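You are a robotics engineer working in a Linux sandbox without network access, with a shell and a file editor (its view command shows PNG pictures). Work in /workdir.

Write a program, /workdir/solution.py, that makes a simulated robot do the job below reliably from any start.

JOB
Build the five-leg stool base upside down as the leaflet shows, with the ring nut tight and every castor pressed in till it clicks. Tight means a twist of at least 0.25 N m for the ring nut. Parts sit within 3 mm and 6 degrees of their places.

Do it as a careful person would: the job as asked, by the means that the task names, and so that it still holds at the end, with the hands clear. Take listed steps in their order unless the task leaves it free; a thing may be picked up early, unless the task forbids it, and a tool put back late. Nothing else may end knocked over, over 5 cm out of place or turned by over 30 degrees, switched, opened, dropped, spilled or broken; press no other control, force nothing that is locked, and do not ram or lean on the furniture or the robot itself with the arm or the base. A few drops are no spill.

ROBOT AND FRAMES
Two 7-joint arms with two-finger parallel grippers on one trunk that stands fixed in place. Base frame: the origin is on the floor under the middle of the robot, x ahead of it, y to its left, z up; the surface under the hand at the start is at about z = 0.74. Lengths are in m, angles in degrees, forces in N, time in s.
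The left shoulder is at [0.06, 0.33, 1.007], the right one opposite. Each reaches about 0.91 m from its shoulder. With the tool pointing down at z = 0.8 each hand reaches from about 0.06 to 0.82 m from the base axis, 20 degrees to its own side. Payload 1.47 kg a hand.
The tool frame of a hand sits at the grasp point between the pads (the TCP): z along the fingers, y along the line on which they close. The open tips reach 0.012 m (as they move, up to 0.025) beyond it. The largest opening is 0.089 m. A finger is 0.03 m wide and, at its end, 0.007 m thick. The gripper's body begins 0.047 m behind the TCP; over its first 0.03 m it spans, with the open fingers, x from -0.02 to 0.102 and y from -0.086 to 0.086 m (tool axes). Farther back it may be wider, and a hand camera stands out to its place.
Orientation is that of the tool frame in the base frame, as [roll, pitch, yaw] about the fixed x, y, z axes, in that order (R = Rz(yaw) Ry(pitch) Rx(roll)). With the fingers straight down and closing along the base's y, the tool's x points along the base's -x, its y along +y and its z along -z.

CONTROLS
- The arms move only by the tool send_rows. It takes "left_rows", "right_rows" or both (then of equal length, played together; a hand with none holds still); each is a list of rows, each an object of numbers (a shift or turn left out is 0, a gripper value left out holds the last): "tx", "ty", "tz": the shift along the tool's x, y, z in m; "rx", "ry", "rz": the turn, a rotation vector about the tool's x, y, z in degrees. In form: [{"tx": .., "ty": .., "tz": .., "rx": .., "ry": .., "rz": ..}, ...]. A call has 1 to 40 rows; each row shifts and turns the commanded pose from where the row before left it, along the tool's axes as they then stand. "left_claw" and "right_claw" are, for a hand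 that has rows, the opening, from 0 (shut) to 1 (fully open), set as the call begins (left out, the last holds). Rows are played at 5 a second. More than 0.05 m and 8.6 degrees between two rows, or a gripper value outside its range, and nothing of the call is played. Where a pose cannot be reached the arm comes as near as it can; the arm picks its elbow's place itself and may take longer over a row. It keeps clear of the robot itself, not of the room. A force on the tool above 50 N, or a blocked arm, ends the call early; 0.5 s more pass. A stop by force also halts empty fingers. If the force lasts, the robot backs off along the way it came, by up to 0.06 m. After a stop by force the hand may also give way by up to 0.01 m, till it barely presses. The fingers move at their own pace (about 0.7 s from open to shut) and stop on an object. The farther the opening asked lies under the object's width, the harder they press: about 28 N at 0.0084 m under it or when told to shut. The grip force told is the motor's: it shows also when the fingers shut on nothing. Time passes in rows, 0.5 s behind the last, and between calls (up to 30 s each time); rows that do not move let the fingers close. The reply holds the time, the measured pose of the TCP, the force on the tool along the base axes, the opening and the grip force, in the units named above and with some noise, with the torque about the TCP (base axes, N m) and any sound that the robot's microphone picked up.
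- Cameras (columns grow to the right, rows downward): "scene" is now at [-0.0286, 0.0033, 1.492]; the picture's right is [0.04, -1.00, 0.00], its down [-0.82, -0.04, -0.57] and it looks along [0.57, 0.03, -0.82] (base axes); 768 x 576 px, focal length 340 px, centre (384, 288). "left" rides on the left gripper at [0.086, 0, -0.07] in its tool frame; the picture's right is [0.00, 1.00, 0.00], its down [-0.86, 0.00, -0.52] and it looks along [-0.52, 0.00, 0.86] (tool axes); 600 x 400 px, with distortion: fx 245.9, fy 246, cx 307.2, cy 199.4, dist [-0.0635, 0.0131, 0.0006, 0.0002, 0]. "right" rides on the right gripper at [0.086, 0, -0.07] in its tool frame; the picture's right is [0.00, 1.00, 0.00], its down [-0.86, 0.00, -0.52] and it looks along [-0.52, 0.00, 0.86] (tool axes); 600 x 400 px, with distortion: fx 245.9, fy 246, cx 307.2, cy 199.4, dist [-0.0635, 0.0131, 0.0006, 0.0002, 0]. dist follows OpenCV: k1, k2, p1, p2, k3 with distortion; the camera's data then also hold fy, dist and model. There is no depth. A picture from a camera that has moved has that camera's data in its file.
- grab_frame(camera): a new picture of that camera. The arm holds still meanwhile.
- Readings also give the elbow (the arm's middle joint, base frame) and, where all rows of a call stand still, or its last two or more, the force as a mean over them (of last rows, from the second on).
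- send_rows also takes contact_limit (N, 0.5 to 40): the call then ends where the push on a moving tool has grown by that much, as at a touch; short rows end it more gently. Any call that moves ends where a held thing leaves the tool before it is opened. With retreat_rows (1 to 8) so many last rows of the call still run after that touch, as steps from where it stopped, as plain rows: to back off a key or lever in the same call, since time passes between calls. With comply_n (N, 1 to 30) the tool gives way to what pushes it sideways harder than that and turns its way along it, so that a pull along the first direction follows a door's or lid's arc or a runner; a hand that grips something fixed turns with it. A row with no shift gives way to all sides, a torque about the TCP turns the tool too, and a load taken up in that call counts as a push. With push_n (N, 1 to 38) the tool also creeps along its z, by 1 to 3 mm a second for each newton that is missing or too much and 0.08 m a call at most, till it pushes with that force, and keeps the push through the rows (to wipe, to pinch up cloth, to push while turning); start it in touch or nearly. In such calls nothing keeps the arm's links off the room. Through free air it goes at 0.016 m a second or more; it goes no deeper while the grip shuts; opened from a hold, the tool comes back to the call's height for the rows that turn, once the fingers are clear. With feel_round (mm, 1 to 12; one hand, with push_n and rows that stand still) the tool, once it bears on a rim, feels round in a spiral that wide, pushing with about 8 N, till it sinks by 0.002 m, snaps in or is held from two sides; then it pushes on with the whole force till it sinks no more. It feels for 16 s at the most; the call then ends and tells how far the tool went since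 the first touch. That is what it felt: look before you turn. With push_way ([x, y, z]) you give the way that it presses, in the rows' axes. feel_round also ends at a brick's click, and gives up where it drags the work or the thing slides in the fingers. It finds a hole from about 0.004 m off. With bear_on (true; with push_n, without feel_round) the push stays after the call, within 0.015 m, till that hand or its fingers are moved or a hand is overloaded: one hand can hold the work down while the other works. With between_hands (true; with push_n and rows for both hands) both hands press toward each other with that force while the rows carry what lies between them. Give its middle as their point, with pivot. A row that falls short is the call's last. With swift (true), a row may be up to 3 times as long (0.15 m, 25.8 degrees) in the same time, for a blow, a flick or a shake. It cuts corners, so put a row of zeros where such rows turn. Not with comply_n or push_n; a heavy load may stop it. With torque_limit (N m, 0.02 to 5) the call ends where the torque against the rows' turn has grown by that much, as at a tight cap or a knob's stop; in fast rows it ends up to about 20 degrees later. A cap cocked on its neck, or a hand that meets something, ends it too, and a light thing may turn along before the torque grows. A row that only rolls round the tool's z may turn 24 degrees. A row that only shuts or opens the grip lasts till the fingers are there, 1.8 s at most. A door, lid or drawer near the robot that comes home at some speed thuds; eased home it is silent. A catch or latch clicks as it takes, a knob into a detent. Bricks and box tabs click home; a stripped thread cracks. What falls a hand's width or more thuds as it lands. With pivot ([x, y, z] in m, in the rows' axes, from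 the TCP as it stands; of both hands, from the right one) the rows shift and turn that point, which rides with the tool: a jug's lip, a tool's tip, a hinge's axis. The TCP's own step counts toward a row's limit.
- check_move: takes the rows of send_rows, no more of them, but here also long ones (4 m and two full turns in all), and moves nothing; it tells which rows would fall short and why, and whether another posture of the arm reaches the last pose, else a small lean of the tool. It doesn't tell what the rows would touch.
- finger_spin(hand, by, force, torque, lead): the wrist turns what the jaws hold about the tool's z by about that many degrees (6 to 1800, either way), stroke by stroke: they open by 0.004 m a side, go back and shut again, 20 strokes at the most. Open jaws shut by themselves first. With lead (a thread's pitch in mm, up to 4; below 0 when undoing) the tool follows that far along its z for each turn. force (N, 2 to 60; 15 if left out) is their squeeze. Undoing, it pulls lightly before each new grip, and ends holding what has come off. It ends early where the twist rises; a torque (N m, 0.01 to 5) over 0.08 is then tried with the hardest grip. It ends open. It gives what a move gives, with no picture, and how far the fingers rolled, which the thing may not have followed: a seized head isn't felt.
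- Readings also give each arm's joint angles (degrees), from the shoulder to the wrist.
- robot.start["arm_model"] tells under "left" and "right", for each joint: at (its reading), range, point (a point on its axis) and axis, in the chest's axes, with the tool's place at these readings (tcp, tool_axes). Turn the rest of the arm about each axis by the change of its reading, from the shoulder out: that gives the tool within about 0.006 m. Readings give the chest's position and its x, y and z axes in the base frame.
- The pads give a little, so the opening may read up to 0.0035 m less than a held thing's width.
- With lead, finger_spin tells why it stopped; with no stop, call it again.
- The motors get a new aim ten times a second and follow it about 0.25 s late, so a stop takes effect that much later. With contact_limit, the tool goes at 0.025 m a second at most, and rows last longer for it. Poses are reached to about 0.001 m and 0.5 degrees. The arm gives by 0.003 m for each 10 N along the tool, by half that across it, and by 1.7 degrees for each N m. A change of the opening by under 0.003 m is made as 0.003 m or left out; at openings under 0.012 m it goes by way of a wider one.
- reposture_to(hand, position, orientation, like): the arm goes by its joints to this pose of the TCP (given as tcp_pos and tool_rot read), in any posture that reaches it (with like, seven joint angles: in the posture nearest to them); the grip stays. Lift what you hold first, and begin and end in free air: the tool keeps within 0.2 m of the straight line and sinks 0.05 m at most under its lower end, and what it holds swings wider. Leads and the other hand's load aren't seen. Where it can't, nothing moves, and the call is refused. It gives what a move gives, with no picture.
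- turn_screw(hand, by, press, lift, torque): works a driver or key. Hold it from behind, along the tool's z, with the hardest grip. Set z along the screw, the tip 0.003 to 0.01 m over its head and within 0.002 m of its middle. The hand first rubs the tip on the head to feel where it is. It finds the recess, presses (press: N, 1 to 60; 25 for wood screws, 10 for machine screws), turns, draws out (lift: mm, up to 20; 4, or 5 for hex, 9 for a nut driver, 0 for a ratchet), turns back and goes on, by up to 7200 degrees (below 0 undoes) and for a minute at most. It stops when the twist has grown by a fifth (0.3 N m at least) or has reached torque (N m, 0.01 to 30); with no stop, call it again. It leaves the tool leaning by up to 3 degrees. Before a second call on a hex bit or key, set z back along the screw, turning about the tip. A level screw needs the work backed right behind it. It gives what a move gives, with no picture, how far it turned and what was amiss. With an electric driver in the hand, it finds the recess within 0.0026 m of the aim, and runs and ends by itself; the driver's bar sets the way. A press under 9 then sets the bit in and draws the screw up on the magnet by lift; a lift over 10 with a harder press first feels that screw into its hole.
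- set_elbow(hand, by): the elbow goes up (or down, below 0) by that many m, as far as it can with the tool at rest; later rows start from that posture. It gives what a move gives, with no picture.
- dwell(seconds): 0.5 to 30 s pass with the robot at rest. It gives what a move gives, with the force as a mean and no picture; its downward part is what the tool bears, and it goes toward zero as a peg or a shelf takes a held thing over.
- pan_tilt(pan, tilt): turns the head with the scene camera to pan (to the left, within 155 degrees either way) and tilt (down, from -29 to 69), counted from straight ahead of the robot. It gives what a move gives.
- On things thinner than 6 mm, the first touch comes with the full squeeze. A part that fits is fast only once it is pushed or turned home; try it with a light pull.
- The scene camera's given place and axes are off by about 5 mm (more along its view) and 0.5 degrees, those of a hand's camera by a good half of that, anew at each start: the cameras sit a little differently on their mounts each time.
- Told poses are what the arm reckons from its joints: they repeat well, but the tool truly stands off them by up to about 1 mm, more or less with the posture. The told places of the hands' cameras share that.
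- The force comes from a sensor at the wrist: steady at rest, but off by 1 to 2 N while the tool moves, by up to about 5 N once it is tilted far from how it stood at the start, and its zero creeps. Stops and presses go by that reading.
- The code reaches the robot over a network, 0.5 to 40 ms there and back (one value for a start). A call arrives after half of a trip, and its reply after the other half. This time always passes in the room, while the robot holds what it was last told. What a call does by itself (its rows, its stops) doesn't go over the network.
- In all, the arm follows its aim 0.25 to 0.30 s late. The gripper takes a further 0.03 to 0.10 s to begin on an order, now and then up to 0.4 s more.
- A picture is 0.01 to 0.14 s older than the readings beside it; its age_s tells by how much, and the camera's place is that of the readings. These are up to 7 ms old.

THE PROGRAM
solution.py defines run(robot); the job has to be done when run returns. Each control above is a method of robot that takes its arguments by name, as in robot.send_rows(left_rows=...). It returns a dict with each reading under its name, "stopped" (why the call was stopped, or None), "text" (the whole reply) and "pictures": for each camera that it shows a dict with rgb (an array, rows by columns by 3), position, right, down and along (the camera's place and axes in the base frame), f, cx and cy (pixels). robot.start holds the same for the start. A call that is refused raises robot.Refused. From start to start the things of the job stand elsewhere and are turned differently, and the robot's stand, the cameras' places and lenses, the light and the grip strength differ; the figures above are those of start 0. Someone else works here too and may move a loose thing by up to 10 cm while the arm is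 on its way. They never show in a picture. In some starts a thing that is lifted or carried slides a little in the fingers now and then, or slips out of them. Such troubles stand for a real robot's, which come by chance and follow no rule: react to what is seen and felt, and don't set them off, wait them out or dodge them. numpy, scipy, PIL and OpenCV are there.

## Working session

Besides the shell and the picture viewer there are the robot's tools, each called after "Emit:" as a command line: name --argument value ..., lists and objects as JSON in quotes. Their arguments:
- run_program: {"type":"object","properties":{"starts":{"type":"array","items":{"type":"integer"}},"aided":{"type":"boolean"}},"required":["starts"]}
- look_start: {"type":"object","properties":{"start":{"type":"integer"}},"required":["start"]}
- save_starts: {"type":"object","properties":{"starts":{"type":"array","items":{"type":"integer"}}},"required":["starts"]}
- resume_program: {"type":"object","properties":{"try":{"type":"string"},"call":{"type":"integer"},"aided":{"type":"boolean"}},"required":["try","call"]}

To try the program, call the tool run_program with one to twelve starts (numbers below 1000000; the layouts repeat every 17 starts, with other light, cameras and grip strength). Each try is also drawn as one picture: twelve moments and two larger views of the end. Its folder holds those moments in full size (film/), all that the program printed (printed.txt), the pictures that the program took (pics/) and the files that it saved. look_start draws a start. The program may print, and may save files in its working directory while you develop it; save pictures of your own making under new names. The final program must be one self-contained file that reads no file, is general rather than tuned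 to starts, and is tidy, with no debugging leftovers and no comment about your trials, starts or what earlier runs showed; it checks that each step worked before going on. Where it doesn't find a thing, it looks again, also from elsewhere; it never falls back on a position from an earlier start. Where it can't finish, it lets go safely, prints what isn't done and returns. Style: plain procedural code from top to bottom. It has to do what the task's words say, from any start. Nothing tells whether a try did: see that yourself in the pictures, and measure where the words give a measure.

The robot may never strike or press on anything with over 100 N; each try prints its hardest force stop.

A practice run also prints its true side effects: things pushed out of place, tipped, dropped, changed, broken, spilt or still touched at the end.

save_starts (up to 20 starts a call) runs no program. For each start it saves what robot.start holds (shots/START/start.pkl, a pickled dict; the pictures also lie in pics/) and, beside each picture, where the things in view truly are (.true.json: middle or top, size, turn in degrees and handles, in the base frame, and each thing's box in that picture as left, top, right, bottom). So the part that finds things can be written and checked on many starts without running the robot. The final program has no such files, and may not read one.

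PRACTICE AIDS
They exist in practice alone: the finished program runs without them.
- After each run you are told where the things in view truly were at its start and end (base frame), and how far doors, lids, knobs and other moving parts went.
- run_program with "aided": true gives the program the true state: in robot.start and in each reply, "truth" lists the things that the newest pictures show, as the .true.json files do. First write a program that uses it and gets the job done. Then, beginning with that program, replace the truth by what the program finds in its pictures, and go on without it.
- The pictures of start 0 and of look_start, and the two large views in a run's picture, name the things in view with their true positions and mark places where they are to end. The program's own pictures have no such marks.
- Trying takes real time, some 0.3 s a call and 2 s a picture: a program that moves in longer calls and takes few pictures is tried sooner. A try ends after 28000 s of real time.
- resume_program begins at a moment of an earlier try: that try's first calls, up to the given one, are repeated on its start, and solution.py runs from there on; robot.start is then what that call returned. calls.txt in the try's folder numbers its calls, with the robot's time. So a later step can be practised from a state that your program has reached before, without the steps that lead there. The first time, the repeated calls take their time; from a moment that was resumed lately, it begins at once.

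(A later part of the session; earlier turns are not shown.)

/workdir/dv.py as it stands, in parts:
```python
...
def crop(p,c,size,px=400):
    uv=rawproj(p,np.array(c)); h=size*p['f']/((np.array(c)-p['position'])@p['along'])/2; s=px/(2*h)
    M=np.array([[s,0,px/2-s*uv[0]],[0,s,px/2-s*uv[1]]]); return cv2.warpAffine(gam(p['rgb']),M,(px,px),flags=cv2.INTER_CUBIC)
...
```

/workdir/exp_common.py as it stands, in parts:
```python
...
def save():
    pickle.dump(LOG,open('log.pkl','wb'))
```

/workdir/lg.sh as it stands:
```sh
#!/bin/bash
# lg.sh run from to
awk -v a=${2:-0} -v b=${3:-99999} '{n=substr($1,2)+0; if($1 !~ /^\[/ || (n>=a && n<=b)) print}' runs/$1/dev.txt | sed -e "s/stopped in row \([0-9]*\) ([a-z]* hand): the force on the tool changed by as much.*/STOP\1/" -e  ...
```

```bash
cd /workdir && ./lg.sh 020_start48 425 600 170; ls runs/020_start48 | grep -E "^o0(4[4-9]|5|6)" | tr '\n' ' '
```

```text
425 see hub True [.58] [-.2 0 -.1 0 0 .1]
425 stool [-.1 .1 .4 .5 .2] [.55 .6 .59 .63 .64 .57 .63]
425 FIT_INSERT insert
425 grip right insert [730.1 -307.4 751.9] [0 0 1] fit cost .0 lean 0 w 23
430 see insert True [.67] [-.4 -.3 0 0 0 0]
432 right {cl: 5} F [.4 -.7 0] w 34.7 z 798.0 Tz .0 
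433 gripped True w 23.0
436 put [503 -80 740] [0 0 1] lean 0 cost 4.0 
438 held insert [.62] .62 [-.8 -.1 -1.3 .1 -1.1 0] w 23.0
440 right {cl: 3} F [.1 -.2 .7] w 23.0 z 786.4 Tz .0 STOP11
444 see insert True [.67] [-.2 .9 0 0 0 0]
444 grip left insert [502.8 -79.1 740] [0 0 1] fit cost .0 lean 0 w 23
449 see insert True [.6] [-1.1 1.2 0 0 0 0]
451 left {cl: 5} F [-.1 -1 -.1] w 34.7 z 785.9 Tz .01 
452 gripped True w 23.0
456 line_up leg [637.8 324.6 764.2] lean 0 cost .0
458 held insert [.46] .46 [-.6 0 -1.4 0 -.5 0] w 23.0
458 see leg True [.58] [-.5 -2.7 0 0 0 .4]
461 held insert [.58] .58 [-.5 .1 -1.4 -.2 -.4 0] w 23.0
461 see leg True [.47] [-.3 .3 0 0 0 .1]
461 offset [.1 -.2 23]
462 left {cl: 5 cn: 2} F [.1 -1.2 .2] w 23.0 z 809.7 Tz .02 
462 lowered [.1 .5 .1]
466 height insert 1.7 [.53 .52 .53] .76
466 FIT_INSERT insert
466 grip right insert [537.8 -315.7 751.9] [0 0 1] fit cost .0 lean 0 w 23
471 see insert True [.65] [.1 .5 0 0 0 0]
473 right {cl: 5} F [.2 -.8 .1] w 33.9 z 798.3 Tz .0 
474 gripped True w 23.8
477 put [503 -80 740] [0 0 1] lean 0 cost 5.1 
479 held insert [.59] .59 [-.9 .2 -1.9 .1 -.9 0] w 23.8
481 right {cl: 3} F [-.1 -.5 .6] w 23.8 z 785.9 Tz .0 STOP10
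485 see insert True [.65] [0 .7 0 0 0 0]
485 grip left insert [503 -79.3 740] [0 0 1] fit cost .2 lean 15 w 23
490 see insert True [.69] [-1.2 .5 0 0 0 0]
492 left {cl: 5} F [-.3 -.5 .2] w 33.9 z 785.5 Tz .01 
493 gripped True w 23.8
496 line_up leg [801.4 99.3 764.5] lean 15 cost .0
498 held insert [.47] .47 [-.9 .1 -2.2 -.3 .2 -.1] w 23.8
498 see leg True [.54] [-2.5 .5 0 0 0 -.1]
501 held insert [.49] .49 [-.8 0 -2.7 -.3 .3 -.1] w 23.8
501 see leg True [.58] [0 .4 0 0 0 0]
504 held insert [.5] .5 [-.6 -.1 -2.7 -.1 .2 0] w 23.8
504 see leg True [.6] [-.1 .1 0 0 0 0]
504 offset [-.3 -.3 23.3]
505 left {cl: 5 cn: 2} F [-.7 -1.4 1.3] w 23.8 z 807.0 Tz .06 
505 lowered [.2 .7 -.5]
509 height insert 5.6 [.55 .54 .52] .7
509 FAILED fit_insert the insert does not lie in its place
509 RECOVER insert
511 FIND_STOOL
520 see hub True [.64] [.2 0 0 0 0 -.1]
520 HUNT insert
531 found insert .78 [-.4 .6 -20.1 0 -.2 0] True
531 FIT_INSERT insert
531 grip left insert [798.4 100.4 740] [0 0 1] fit cost .2 lean 15 w 23
535 see insert False [.31] [0 0 0 0 0 0]
535 FAILED fit_insert the insert is not where it was
535 RECOVER insert
537 FIND_STOOL
546 see hub True [.66] [0 -.2 0 0 0 0]
546 HUNT insert
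556 found insert .76 [-.2 .3 0 0 0 0] True
556 LOOK_AGAIN
569 POSTURE off by 13 left [12.4 -2.7 0 121 8.8 42.9 -23.1] [-1 -2.7 13.3 120.8 9.7 43.3 -23.6]
595 found insert .32 [172.3 -163.6 15.6 83.4 -85.8 103.8] False
595 FIT_INSERT insert
595 MAKE_ROOM insert
595 FAILED make_room the insert is out of reach
595 FAILED fit_insert the insert is out of reach
595 RECOVER insert
595 FIND_STOOL
o0444see.jpg o0449see.jpg o0458held.jpg o0458see.jpg o0461held.jpg o0461see.jpg o0471see.jpg o0479held.jpg o0485see.jpg o0490see.jpg o0498held.jpg o0498see.jpg o0501held.jpg o0501see.jpg o0504held.jpg o0504see.jpg o0514see.jpg o0535see.jpg o0540see.jpg o0598see.jpg o0651see.jpg 
```

```bash
cd /workdir; ls runs/020_start46/ | grep -v "^[oc]"; ls runs/020_start46/pics | sed -n '1,400p' | tr '\n' ' ' | cut -c1-1500
```

```text
dev.txt
film
film.png
pics
printed.txt
solution.py
000_left.json 000_left.png 000_right.json 000_right.png 000_scene.json 000_scene.png 006_left.json 006_left.png 010_left.json 010_left.png 013_left.json 013_left.png 017_left.json 017_left.png 020_left.json 020_left.png 025_right.json 025_right.png 028_right.json 028_right.png 032_right.json 032_right.png 035_right.json 035_right.png 039_right.json 039_right.png 042_right.json 042_right.png 046_right.json 046_right.png 048_scene.json 048_scene.png 052_left.json 052_left.png 055_left.json 055_left.png 059_left.json 059_left.png 063_left.json 063_left.png 068_right.json 068_right.png 071_right.json 071_right.png 075_right.json 075_right.png 078_right.json 078_right.png 084_left.json 084_left.png 094_left.json 094_left.png 101_left.json 101_left.png 106_left.json 106_left.png 115_left.json 115_left.png 118_left.json 118_left.png 124_left.json 124_left.png 128_left.json 128_left.png 137_left.json 137_left.png 140_left.json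 140_left.png 144_left.json 144_left.png 147_left.json 147_left.png 154_left.json 154_left.png 158_left.json 158_left.png 168_left.json 168_left.png 171_left.json 171_left.png 174_left.json 174_left.png 180_left.json 180_left.png 184_left.json 184_left.png 194_left.json 194_left.png 198_left.json 198_left.png 201_left.json 201_left.png 204_left.json 204_left.png 209_left.json 209_left.png 215_left.json 215_left.png 227_right.json 227_right.png 230_right.json 230_right.png 233_right.json 233_right.png 239_left.json 239_left.png 242_left.json 242_left.png 245_left
```

```bash
cd /workdir && ls runs/020_start46/pics | grep png | grep -E "^(44[0-9]|46[0-9]|48[0-9]|49[0-9]|5[012][0-9])" | tr '\n' ' '; cat mont.py; cd runs/020_start46/pics; python3 /workdir/mont.py /workdir/v/m.png 3 0.9 445_left.png 466_right.png 484_right.png 487_right.png 490_right.png 510_right.png
```

```text
442_right.png 446_right.png 449_right.png 462_right.png 468_right.png 481_left.png 484_left.png 489_left.png 495_right.png 503_right.png 506_right.png 511_right.png 517_left.png 520_left.png 523_left.png import sys
from PIL import Image, ImageDraw
out=sys.argv[1]; cols=int(sys.argv[2]); sc=float(sys.argv[3]); fs=sys.argv[4:]
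ims=[Image.open(f).convert('RGB') for f in fs]
w=int(max(i.width for i in ims)*sc); h=int(max(i.height for i in ims)*sc)
M=Image.new('RGB',(w*cols,h*((len(ims)+cols-1)//cols)))
for k,im in enumerate(ims):
    im=im.point(lambda v:int(255*(v/255)**0.7))
    im=im.resize((int(im.width*sc),int(im.height*sc)),Image.LANCZOS)
    ImageDraw.Draw(im).text((3,3),fs[k].split('/')[-1],fill=(255,255,0))
    M.paste(im,((k%cols)*w,(k//cols)*h))
M.save(out)Traceback (most recent call last):
  File "/workdir/mont.py", line 4, in <module>
    ims=[Image.open(f).convert('RGB') for f in fs]
         ~~~~~~~~~~^^^
    fp = builtins.open(filename, "rb")
FileNotFoundError: [Errno 2] No such file or directory: '445_left.png'
```

```bash
cd /workdir/runs/020_start46/pics; ls | grep png | awk -F_ '$1>=395 && $1<=560' | tr '\n' ' '; python3 /workdir/mont.py /workdir/v/m.png 3 0.9 462_right.png 468_right.png 481_left.png 484_left.png 489_left.png 506_right.png
```

```text
395_left.png 398_left.png 402_left.png 405_left.png 410_right.png 421_left.png 431_right.png 439_right.png 442_right.png 446_right.png 449_right.png 453_right.png 462_right.png 468_right.png 473_left.png 481_left.png 484_left.png 489_left.png 495_right.png 503_right.png 506_right.png 511_right.png 517_left.png 520_left.png 523_left.png 530_right.png 533_right.png 536_right.png 540_right.png 548_right.png 551_right.png 556_right.png 
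```

View /workdir/v/m.png

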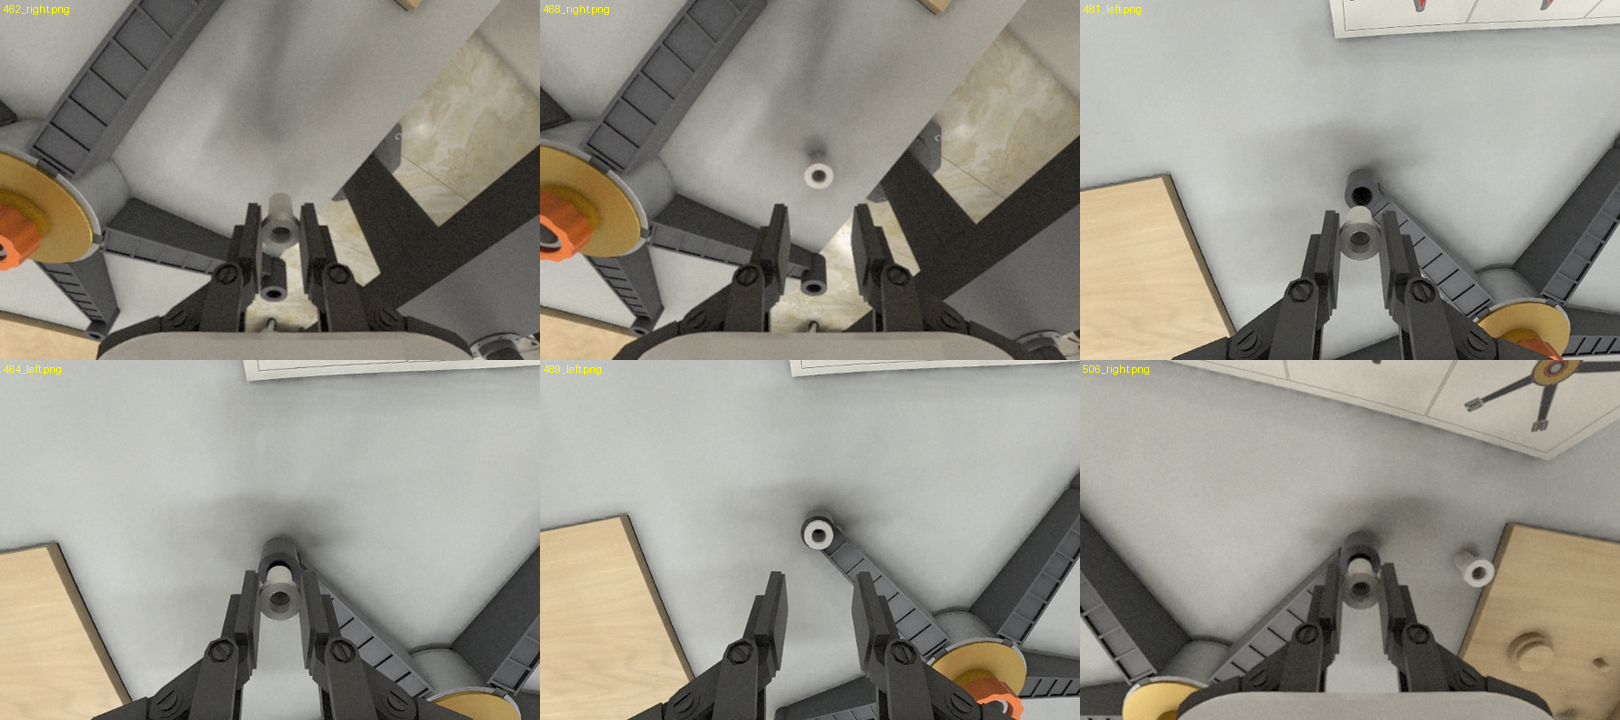

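```bash
cd /workdir/runs/020_start46/pics; python3 - <<'E'
from PIL import Image
fs='511_right 530_right 533_right 536_right 540_right 556_right'.split()
M=Image.new('RGB',(1500,1000))
for k,f in enumerate(fs):
    im=Image.open(f+'.png').convert('RGB').crop((230,130,390,290)).resize((500,500),Image.BICUBIC).point(lambda v:int(255*(v/255)**0.7))
    M.paste(im,((k%3)*500,(k//3)*500))
M.save('/workdir/v/m.png')
E
```

```text
(no output)
```

View /workdir/v/m.png

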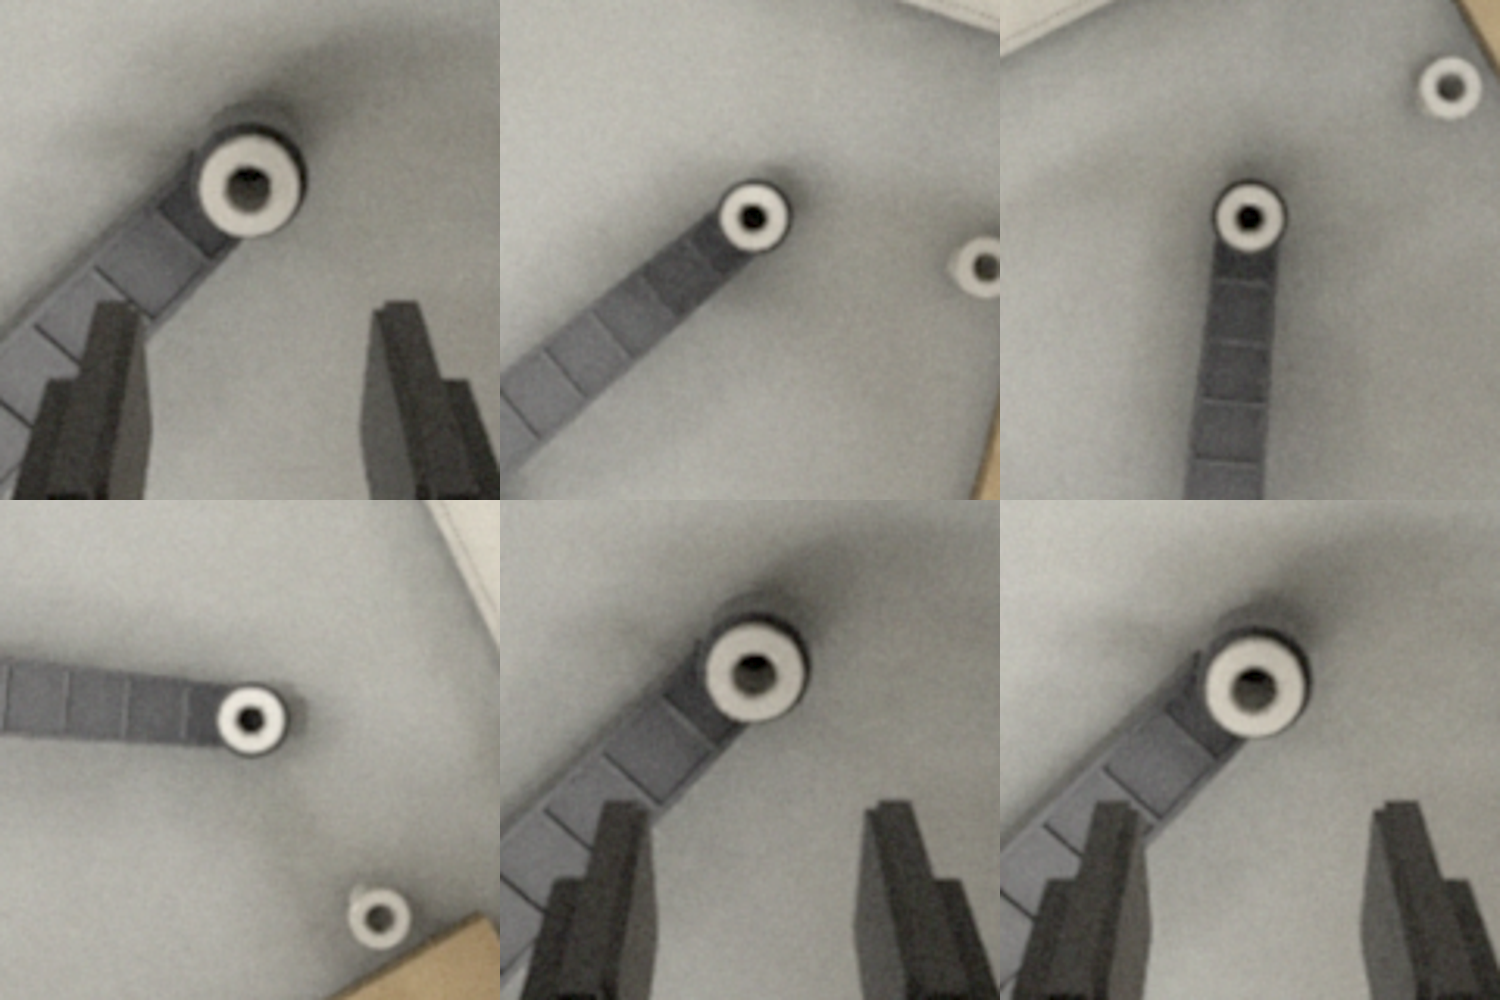

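```bash
cd /workdir && cat runs/020_start38/printed.txt; grep -n "FAILED\|^\[.*\] FIT_CAS" runs/020_start38/dev.txt | cut -c1-100 | head -12; ./lg.sh 020_start38 560 740 150 | head -90
```

```text
Trouble: the left hand met something.
Trouble: the left hand met something.
Trouble: the insert does not lie in its place.
Trouble: a castor is not to be found.
Trouble: the castor cannot be brought to its place.
Trouble: the castor cannot be brought to its place.
Trouble: the castor cannot be brought to its place.
Trouble: the castor cannot be brought to its place.
Trouble: the castor cannot be brought to its place.
Trouble: the castor cannot be brought to its place.
Not done: the castor could not be fitted.
25:[91 t148] FAILED fit_leg the left hand met something
37:[119 t198] FAILED fit_leg the left hand met something
201:[471 t730] FAILED fit_insert the insert does not lie in its place
282:[611 t913] FIT_CASTOR castor real 1251 cpu 115
291:[676 t1012] FAILED hunt a castor is not to be found
292:[676 t1012] FAILED fit_castor a castor is not to be found
298:[735 t1112] FIT_CASTOR castor real 1644 cpu 193
342:[827 t1385] FAILED fit_castor the castor cannot be brought to its place
349:[887 t1457] FIT_CASTOR castor real 2357 cpu 342
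384:[949 t1663] FAILED fit_castor the castor cannot be brought to its place
390:[969 t1689] FIT_CASTOR castor real 2782 cpu 464
425:[1032 t1898] FAILED fit_castor the castor cannot be brought to its place
560 held insert [.58] .58 [-1.2 .5 -1.3 -.2 -.7 .1] w 23.6
560 see leg True [.58] [-.2 0 0 0 0 0]
560 offset [0 -.1 23.1]
561 right {cl: 5 cn: 2} F [-.2 .6 -.2] w 23.6 z 809.3 Tz .03 
561 lowered [-.3 .6 .3]
565 height insert .9 [.5 .47 .45] .78
565 FIT_INSERT insert
565 grip right insert [685.5 -162.2 751.7] [-1 0 .2] carry cost 1.5 lean 20 w 23
569 see insert True [.52] [-1 -.6 -2.3 0 .3 -1.6]
571 right {cl: 5} F [-.4 .7 -.3] w 34.3 z 770.8 Tz .03 
572 gripped True w 22.8
576 put [577 -100 740] [0 0 1] lean 60 cost 4.0 
578 held insert [.65] .65 [.5 -.6 .1 0 -.8 -.1] w 22.8
580 right {cl: 3} F [-.5 .8 .8] w 22.8 z 786.9 Tz -.03 STOP10
584 see insert True [.61] [-1 1.2 0 0 0 0]
584 grip right insert [576 -98.8 740] [0 0 1] fit cost .0 lean 0 w 23
588 see insert True [.59] [.2 0 0 0 0 0]
590 right {cl: 5} F [-.5 0 -.2] w 36.7 z 786.0 Tz .0 
591 gripped True w 22.8
594 line_up leg [245.5 14 764.9] lean 0 cost .0
596 held insert [.51] .51 [-1.4 0 -1.5 -.6 -.9 0] w 22.8
596 see leg True [.7] [1.5 -1 0 0 0 .8]
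599 held insert [.58] .58 [-1.2 0 -1.5 -.8 -.9 0] w 22.8
599 see leg True [.62] [-.1 -.1 0 0 0 0]
602 held insert [.57] .57 [-1.1 .2 -1.4 -.7 -.8 0] w 22.8
602 see leg True [.63] [.2 .2 0 0 0 0]
605 held insert [.58] .58 [-1.3 0 -1.5 -.8 -1 0] w 22.8
605 see leg True [.63] [-.1 -.2 0 0 0 0]
606 offset [-.3 .2 23.3]
607 right {cl: 5 cn: 2} F [-.1 .7 -.3] w 22.8 z 809.6 Tz .0 
607 lowered [.3 0 -.2]
611 height insert 2.1 [.59 .61 .62] .76
611 FIT_CASTOR castor
611 grip right castor [380.3 -434.1 752.7] [.6 0 .8] fit cost .5 lean 8 w 48
615 see castor True [.55] [-.1 1.4 0 0 0 -.3]
617 right {cl: 5} F [-.1 .5 0] w 60.0 z 818.6 Tz .01 
618 gripped True w 47.9
621 put [318.4 -70.6 741.2] [.6 0 .8] lean 8 cost 7.6 
623 held castor [.5] .5 [-.4 .8 -2.1 -.5 -.1 .2] w 47.9
625 right {cl: 3} F [.1 .7 .5] w 47.9 z 803.8 Tz .01 STOP11
627 HUNT castor
676 FAILED hunt a castor is not to be found
676 FAILED fit_castor a castor is not to be found
676 RECOVER castor
676 FIND_STOOL
685 see hub True [.61] [-.1 0 0 0 0 0]
685 HUNT castor
735 found castor .51 [95.6 -51.9 84.3 157.3 -75.9 -42.1] False
735 FIT_CASTOR castor
735 grip left castor [414 -122.4 825.6] [-.2 0 -1] carry cost 1.5 lean 56 w 48
740 see castor True [.5] [-2.8 2.5 3.9 -.9 -1.6 .6]
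```

```bash
cd /workdir && ./lg.sh 020_start38 70 150 170 | head -50; echo ------; cat runs/020_start43/printed.txt; grep -n "FAILED" runs/020_start43/dev.txt | cut -c1-100 | head
```

```text
70 see hub True [.63] [-.4 -.5 0 0 0 .1]
72 right {cl: 5} F [-.6 .1 -.3] w 50.8 z 816.9 Tz .0 
73 gripped True w 37.2
76 put [477 60 740] [0 0 1] lean 0 cost .0 
78 held hub [.66] .66 [.8 .5 -.5 -.1 .4 -3.2] w 36.7
80 right {cl: 3} F [-1.2 -.2 -8.8] w 36.7 z 818.0 Tz -.02 STOP11
84 see hub True [.7] [0 0 0 0 0 .2]
84 FIT_LEG leg
84 grip left leg [489 391.8 751.9] [0 0 1] fit cost .0 lean 0 w 34
89 see leg True [.65] [-.1 .1 0 0 0 0]
91 left {cl: 5} F [-.5 -.1 1.4] w 46.1 z 815.8 Tz -.02 STOP2
91 FAILED fit_leg the left hand met something
91 RECOVER leg
93 FIND_STOOL
93 HUNT hub
104 found hub .57 [1.2 1.2 -.2 0 0 -.2] True
104 HUNT leg
105 POSTURE off by 15 left [-16.6 -.3 0 118.6 5.6 60.6 -78.5] [-1.2 -.2 -15.4 118.5 5.5 60.7 -78.6]
113 found leg .57 [49.3 -7.6 0 0 0 6] True
113 FIT_LEG leg
113 grip left leg [538.3 384.3 751.9] [0 0 1] carry cost 1.6 lean 15 w 29
117 see leg True [.69] [-.4 -1 0 0 0 0]
119 left {cl: 5} F [-.5 -.1 .7] w 40.8 z 800.5 Tz .01 STOP2
119 FAILED fit_leg the left hand met something
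119 RECOVER leg
121 FIND_STOOL
121 HUNT hub
131 found hub .58 [-.1 .1 -.2 0 0 0] True
131 HUNT leg
140 found leg .61 [.2 .9 0 0 0 0] True
140 LOOK_AGAIN
------
Trouble: the left hand met something.
Trouble: the insert does not lie in its place.
Trouble: the castor did not go in.
Trouble: the castor did not go in.
Trouble: the castor did not go in.
Trouble: there is no place for the castor.
Trouble: there is no place for the castor.
Trouble: there is no place for the castor.
Trouble: there is no place for the castor.
Trouble: there is no place for the castor.
Not done: the castor could not be fitted.
94:[194 t292] FAILED fit_leg the left hand met something
190:[402 t637] FAILED fit_insert the insert does not lie in its place
286:[553 t849] FAILED fit_castor the castor did not go in
340:[650 t1049] FAILED fit_castor the castor did not go in
371:[712 t1170] FAILED fit_castor the castor did not go in
376:[723 t1187] FAILED recover there is no place for the castor
381:[736 t1206] FAILED recover there is no place for the castor
386:[749 t1225] FAILED recover there is no place for the castor
391:[762 t1244] FAILED recover there is no place for the castor
396:[775 t1262] FAILED recover there is no place for the castor
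```

```bash
cd /workdir/runs/020_start38; python3 /workdir/mont.py /workdir/v/m.png 2 0.9 o0089see.jpg o0117see.jpg; cd /workdir; ./lg.sh 020_start38 140 190 170 | head -20; ./lg.sh 020_start43 180 230 170 | head -30
```

```text
140 found leg .61 [.2 .9 0 0 0 0] True
140 LOOK_AGAIN
179 FIT_LEG leg
179 grip left leg [538.1 384.1 752] [0 0 1] carry cost 1.6 lean 15 w 29
183 see leg True [.6] [-.6 -.9 0 0 0 0]
185 left {cl: 5} F [.1 .2 -.3] w 40.5 z 786.2 Tz .0 
186 gripped True w 28.7
190 put [269.6 10.5 740] [0 0 1] lean 15 cost 4.0 
182 held leg [.63] .63 [-1.8 .2 -1.1 .2 .1 0] w 34.4
182 see hub True [.59] [.1 .2 0 0 0 0]
183 offset [-1 -.1 43]
184 left {cl: 5 cn: 2} F [-.8 .3 -.4] w 34.4 z 781.2 Tz .01 STOP13
184 lowered [.5 -.1 .8]
188 height leg -1.1 [.71 .71 .71] .32
188 FIT_LEG leg
188 grip left leg [584.9 350.1 762.1] [0 1 0] pass cost 1.0 lean 2 w 31
192 see leg True [.67] [-1.8 .1 -5 -.6 -1.7 .1]
194 left {cl: 5} F [-.4 -.5 .7] w 45.9 z 792.4 Tz .02 STOP2
194 FAILED fit_leg the left hand met something
194 RECOVER leg
196 FIND_STOOL
205 see hub True [.68] [.1 .1 -.1 0 0 .1]
205 HUNT leg
215 found leg .61 [-66.1 -27.4 -.7 .1 .8 .2] False
215 FIT_LEG leg
215 grip left leg [517 322.8 756.5] [0 1 0] pass cost 1.0 lean 1 w 31
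219 see leg True [.67] [-.6 -.6 .7 -.2 -.7 .2]
221 left {cl: 5} F [-.7 0 .1] w 47.3 z 776.3 Tz .0 
222 gripped True w 31.9
225 put [370.3 -46.5 900] [0 .7 .7] lean 45 cost 5.6 left
227 held leg [.7] .7 [.4 -1.2 -2.1 -.1 -1 .3] w 31.9
227 grip right leg [369.7 -45.3 900.2] [0 .7 .7] fit cost .0 lean 45 w 34
```

View /workdir/v/m.png

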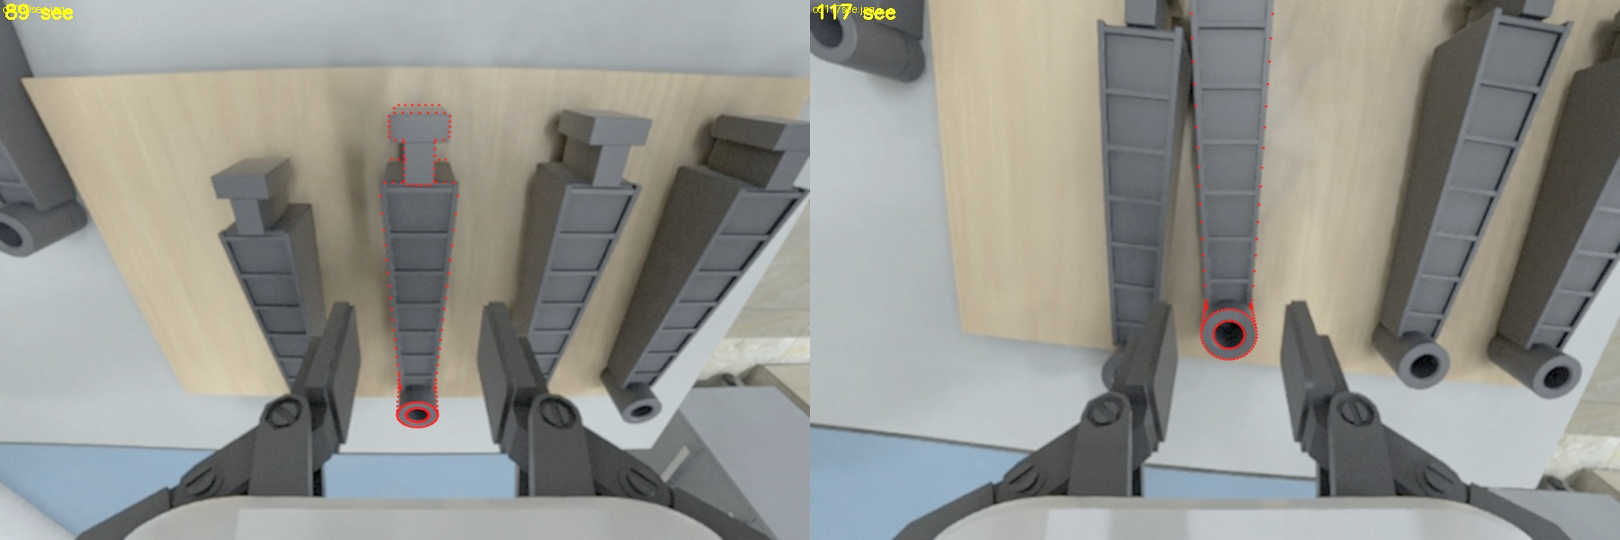

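```bash
cd /workdir; n=$(grep -m1 "FIT_CASTOR" runs/020_start34/dev.txt | sed 's/^\[\([0-9]*\).*/\1/'); ./lg.sh 020_start34 $n 9999 150 | grep -v "see leg\|POSTURE" | head -100
```

```text
583 height insert .6 [.52 .48 .48] .79
583 FIT_CASTOR castor
583 grip right castor [471.6 -425.8 755.9] [0 0 1] fit cost 1.0 lean 28 w 48
587 see castor True [.65] [.3 .3 0 0 0 0]
589 right {cl: 5} F [-.4 .4 .2] w 60.1 z 823.7 Tz -.02 
590 gripped True w 48.2
593 line_up leg [658 187.7 763.7] lean 30 cost .0
595 held castor [.56] .56 [1.5 .3 .4 -.7 1.2 -.7] w 48.2
605 held castor [.52] .52 [.7 .2 .5 -.8 1 -.5] w 48.2
605 offset [-.5 0 60]
607 right {cl: 5 cn: 2} F [-.1 .3 3.5] w 48.2 z 834.7 Tz -.04 
607 lowered [.2 .8 2.5]
608 right {cl: 30} F [-10.3 -10.2 27.4] w 47.9 z 831.2 Tz .05 heard: snap
610 FIT_CASTOR castor
610 grip right castor [554.9 -427.4 754.4] [0 0 1] fit cost .8 lean 13 w 48
614 see castor True [.62] [.3 1.2 0 0 0 -1.4]
616 right {cl: 5} F [-.5 .1 .4] w 59.0 z 823.6 Tz .01 
617 gripped True w 48.2
620 line_up leg [395.1 275.6 763.5] lean 15 cost .0
622 held castor [.53] .53 [1.4 1.4 -2.2 -.9 -.4 -.3] w 47.9
625 held castor [.53] .53 [1.2 1.1 -2.4 -1 -.4 -.2] w 47.9
628 held castor [.53] .53 [1.3 1.2 -2.7 -1 -.6 -.2] w 47.9
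631 held castor [.54] .54 [1.4 1.3 -2.5 -1.1 -.4 -.1] w 47.9
632 offset [.7 -.9 60.2]
634 right {cl: 5 cn: 2} F [.5 .2 1.4] w 47.9 z 833.6 Tz .0 STOP9
635 right {cl: 7 cn: 2} F [-.5 -.6 4.2] w 47.9 z 833.2 Tz .0 
635 lowered [-.4 1.9 2.8]
636 right {cl: 30} F [-5.5 -10.7 30.4] w 47.9 z 826.0 Tz -.1 heard: snap
638 FIT_CASTOR castor
638 grip right castor [639.2 -427.2 755.5] [0 0 1] fit cost .5 lean 3 w 48
642 see castor True [.66] [.2 1.3 0 0 0 -.9]
644 right {cl: 5} F [-.5 .3 .5] w 58.7 z 824.8 Tz .0 
645 gripped True w 48.2
648 line_up leg [651.3 -88 763.9] lean 0 cost .0
650 held castor [.5] .5 [-.4 .4 -.7 -1.5 -.5 .3] w 48.2
653 held castor [.5] .5 [-3.5 .3 -1.9 -1.3 -3.1 .3] w 48.2
656 held castor [.49] .49 [-2.2 .7 -1.6 -1.6 -1.9 .1] w 48.2
659 held castor [.48] .48 [-1 .6 -1.1 -1.5 -1.1 .3] w 48.2
660 offset [.3 -.1 60.5]
662 right {cl: 5 cn: 2} F [-.7 -.1 2] w 48.2 z 834.7 Tz .0 
662 lowered [.6 .1 1.7]
663 right {cl: 30} F [-2.6 -.3 2.6] w 48.2 z 833.3 Tz .0 heard: snap | STOP13
665 FIT_CASTOR castor
665 grip right castor [386.4 -427.1 754.6] [0 0 1] fit cost .5 lean 3 w 48
669 see castor True [.64] [1 .2 0 0 0 -.1]
671 right {cl: 5} F [-.3 -.1 .9] w 59.0 z 824.3 Tz .0 
672 gripped True w 48.2
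675 line_up leg [229.5 54.7 763.6] lean 0 cost .0
677 held castor [.5] .5 [.1 1.3 -1.8 -1 -.5 .2] w 47.9
680 held castor [.48] .48 [.2 1.6 -2.2 -.9 -.3 .3] w 47.9
680 offset [-.1 -.3 60.1]
682 right {cl: 5 cn: 2} F [-.4 -.5 1.7] w 47.9 z 834.7 Tz .01 STOP9
682 lowered [-1.1 1.2 2.6]
683 right {cl: 30} F [-.1 0 1.6] w 47.9 z 832.8 Tz .04 heard: snap | STOP10
685 FIT_CASTOR castor
685 grip right castor [358.5 -563.8 785] [.8 0 -.6] fetch cost 2.4 lean 15 w 72
689 see castor True [.5] [1.6 1.1 2.2 -2.3 2.1 .4]
691 right {cl: 5} F [-.4 0 .5] w 82.1 z 772.2 Tz .01 
692 gripped True w 70.6
695 put [501.2 -93.6 787.6] [.8 0 -.6] lean 17 cost 18.2 
697 held castor [.49] .49 [-.8 -.8 -1.2 1.3 -.1 0] w 70.6
699 right {cl: 3} F [-.3 0 .6] w 70.6 z 772.7 Tz .0 STOP10
701 HUNT castor
710 found castor .49 [.5 1.7 -5.2 -5.3 -2.6 -.2] None
710 grip right castor [501.7 -91.9 782.4] [.8 0 -.5] carry cost 1.5 lean 63 w 48
714 see castor True [.58] [-.6 .2 -3.7 -2.8 -1.9 .4]
716 right {cl: 5} F [.1 -.5 .7] w 60.5 z 767.3 Tz -.04 
717 gripped True w 47.9
720 REFUSED reposture_to it found no way there; nothing moved
722 line_up leg [387.9 -170.6 763.8] lean 60 cost 4.2
724 held castor [.42] .42 [2.6 .5 -3.4 -.3 4.2 .2] w 47.9
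727 held castor [.42] .44 [-1 .4 -.7 -.6 1.5 .1] w 47.9
730 held castor [.41] .48 [4.7 .8 -6.2 -.5 8 .2] w 47.9
733 held castor [.44] .44 [-.9 -.2 1.2 -.2 -1.1 -.1] w 47.9
734 offset [-.1 .3 60]
736 right {cl: 5 cn: 2} F [-.3 0 .9] w 47.9 z 829.3 Tz .02 STOP9
736 lowered [.4 .7 2.7]
738 SWIVEL castor
738 grip right castor [387.9 -169.5 765.3] [0 0 1] fit cost .0 lean 0 w 48
743 see castor True [.59] [.9 .4 0 0 0 -.5]
745 right {cl: 5} F [-.4 0 .7] w 58.7 z 835.2 Tz .0 
746 gripped True w 47.9
748 right {cl: 30} F [-1.1 -.4 1.8] w 47.9 z 833.9 Tz -.02 heard: snap | STOP9
750 STRAIGHTEN_LEGS hub
763 see hub True [.56] [.1 .7 -.1 0 0 -.2]
763 stool [.7 -.1 .3 0 -.4] [.53 .62 .47 .45 .44 .52 .54]
765 END
```

```bash
cd /workdir; cat t17.py; cat off.py; cat t10.py; cat ed.py
```

```text
exec(open('off.py').read())
def blackness(frames,views):
    model=MODELS['castor']; pick=model['paints'][:300]=='black'; total=0
    for view in views:
        maps,mask=paint_maps(view); seen=(inverse(camera_of(view))@frames).astype(np.float32)
        way=-np.einsum("nij,ni->nj",seen[:,:3,:3],apply(seen,model['middle'][None])[:,0])
        spots=pixels(view,apply(seen,model['skin'][:300].astype(np.float32)))
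        w=facing('castor')[(way@WAYS.T).argmax(1)]*pick*(sample(mask,spots)==0)*in_picture(view,spots)
        total=total+(w*(sample(maps,spots)[...,0]/127.5-1)).sum(1)
    return total
def edges(frame,views,things):
    cams=np.array([inverse(camera_of(v)) for v in views]); mid=pose(None,apply(frame,WHEEL[None,:3,3])[0])
    x,b,d=align([(v,'castor',things) for v in views],lambda x:cams@mid@nudge(x)@inverse(mid)@frame,in_si((.5,.5,.5,2,2,2)),(2.5,))
    return b.sum(),d.sum()
res=[]
for s in map(int,sys.argv[1:]):
    room,rob,views,idx=pickle.load(open(f'v/cast{s}.pkl','rb')); ROOM.update(room); ROBOT.update(rob); [fat(v) for v in views.values()]
    for n,(c,i) in enumerate(zip(parts_of('castor'),idx)):
        if c['firm'] and n>0 : continue
        vs=[views[k] for k in i]; th=things_but(c); t=time.process_time()
        frames=np.array([rolled(f,d) for f in (c['pose'],c['pose']@WHEEL@turn(Z,180)@inverse(WHEEL)) for d in range(0,360,10)])
        skin=apply(frames,MODELS['castor']['skin'][:600]); gap=np.minimum(room_gap(skin),gap_to(th,skin,.01)).min(1)
        B=blackness(frames,vs); E=np.array([edges(f,vs,th) for f in frames])
        res.append((s,n,c['firm'],gap,B,E)); S=E[:,0]-.3*E[:,1]
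        def top(v): 
            k=v.argmax(); far=[j for j in range(72) if turn_between(frames[j],frames[k])>25]; j=far[v[far].argmax()]; return '%2d:%.0f>%2d:%.0f(g%.0f)'%(k,v[k],j,v[j],1000*gap[j])
        print(s,n,'F'*c['firm'],c['pose'][2,:3].round(1),'gap0 %.0f'%(1000*gap[0]),'B',top(B),'E',top(S),'cpu %.0f'%(time.process_time()-t),flush=True)
pickle.dump(res,open(f'v/res{sys.argv[1]}.pkl','wb'))
import pickle, glob, sys, time, re, traceback
for f in sorted(glob.glob('/workdir/src/[a-z]_*.py')): exec(compile(open(f).read(),f,'exec'))
def r1(x,k=1000): return np.round(np.asarray(x)*k,1).tolist()
def six(T): return r1(T[:3,3])+r1(Rotation.from_matrix(T[:3,:3]).as_rotvec(degrees=True),1)
def dsix(A,B): return r1(B[:3,3]-A[:3,3])+r1(Rotation.from_matrix(B[:3,:3]@A[:3,:3].T).as_rotvec(degrees=True),1)
def fat(v):
    v.setdefault('load',[])
    smooth=cv2.GaussianBlur(v['rgb'].astype(np.float32),(0,0),0.7); v['slopes']=[np.rint(cv2.Sobel(smooth,cv2.CV_32F,dx,1-dx,scale=2)).astype(np.int16) for dx in (1,0)]; return v
def load_case(path):
    (n,room,rob,now),k,views=pickle.load(open(glob.glob(path)[0],'rb')); ROOM.update(room); ROBOT.update(rob); ROBOT['now']=now
    return (ROOM['parts'][k[0]] if k else None),[fat(v) for v in views]
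TRUTH={}
for l in open('/workdir/v/truth.txt'):
    if l.startswith('start'): cur=TRUTH.setdefault(int(l.split()[1]),[])
    else:
        m=re.match(r'\s+\w+ (\w+) (\[.*?\]) (\[.*?\]) (\S+) (\S+)',l); cur.append((m[1],np.array(eval(m[2])),float(m[4]),float(m[5])))
def box_middle(p): s=MODELS[p['kind']]['skin']; return apply(p['pose'],(s.max(0)+s.min(0))[None]/2)[0]
def gam(rgb,g=0.7): return (255*(rgb[:,:,::-1]/255.)**g).astype(np.uint8)
def grid(ims,cols,out):
    h=max(i.shape[0] for i in ims); w=max(i.shape[1] for i in ims); M=np.zeros((h*((len(ims)+cols-1)//cols),w*cols,3),np.uint8)
    for k,i in enumerate(ims): M[k//cols*h:k//cols*h+i.shape[0],k%cols*w:k%cols*w+i.shape[1]]=i
    cv2.imwrite(out,M)
def overlay(view,parts,c=None,size=None,px=500,others=(),text=''):
    cam=camera_of(view)
    if c is None: s=px/600; M=np.array([[s,0,0],[0,s,0]]); sh=(px,int(view['rgb'].shape[0]*s))
    else:
        l=apply(inverse(cam),np.array(c)[None])[0]; uv=pixels(view,l); s=px/(size*view['focus'][0]/l[2]); M=np.array([[s,0,px/2-s*uv[0]],[0,s,px/2-s*uv[1]]]); sh=(px,px)
    im=cv2.warpAffine(gam(view['rgb']),M,sh,flags=cv2.INTER_CUBIC)
    for k,part in enumerate(parts):
        T=inverse(cam)@part['pose']; pts,_=seen_edges(view,part['kind'],T,[*others,*without(parts,part)])
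        for u in pixels(view,apply(T,pts))@M[:,:2].T+M[:,2]: cv2.circle(im,(int(u[0]*8),int(u[1]*8)),7,((0,0,255),(0,255,0),(255,0,0))[min(k,2)],-1,cv2.LINE_AA,3)
    cv2.putText(im,text,(3,14),0,.5,(0,255,255)); return im
exec(open('off.py').read())
ims=[]
for s in map(int,sys.argv[1:]):
    hub,views=load_case(f'runs/01[89]_start{s+17}/c*survey.pkl'); t=time.process_time()
    ok=[calibrate([v for v in views[-8:] if v['camera']==h],hub) for h in HANDS]
    hub['pose']=level_fit(hub,views[-8:],[])['pose']
    ok.append(calibrate([v for v in views if v['camera']=='scene'],hub))
    note_parts(whole_table(views),*COUNTS)
    print(s,ok,'front %.3f wall %.3f'%(ROOM['front'],ROOM['wall']),'cpu %.0f'%(time.process_time()-t))
    out=[]
    for k in list(COUNTS)[2:]:
        T=[c for n,c,_,_ in TRUTH[s] if n==k]; o=[]
        for p in parts_of(k):
            d=min([box_middle(p)-c for c in T],key=length); o.append('%.2f%s%s'%(p['share'],'F'*p['firm'],('' if length(d)<.0025 else '(%.0f,%.0f,%.0f)'%tuple(1000*d)) if length(d)<.03 else '?'))
            if (not p['firm']) or length(d)>.004 and k!='castor': ims.append(overlay(best_views(views,middle_of(p),1)[0],[p],middle_of(p),.26 if k=='leg' else .12,150,text=f"{s} {p['share']:.2f}"))
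        out.append(k[0].upper()+' '+' '.join(o)+' MISSING'*(COUNTS[k]-len(o)))
    print('   ',' | '.join(out).replace('-0,','0,').replace('-0)','0)').replace('0.','.'),flush=True)
    pickle.dump((dict(ROOM),ROOM['parts']),open(f'v/found{s}.pkl','wb'))
if ims: grid(ims,12,f'v/m{sys.argv[1]}.png')
class Ed:
    def __init__(s,p): s.p='/workdir/'+p; s.s=open(s.p).read()
    def rep(s,a,b):
        assert s.s.count(a)==1,(s.s.count(a),a); s.s=s.s.replace(a,b); return s
    def sub(s,a,b,new):
        i=s.s.index(a); j=s.s.index(b,i+1) if b else len(s.s); s.s=s.s[:i]+new+s.s[j:]; return s
    def __enter__(s): return s
    def __exit__(s,t,*a):
        if t is None: open(s.p,'w').write(s.s)
```

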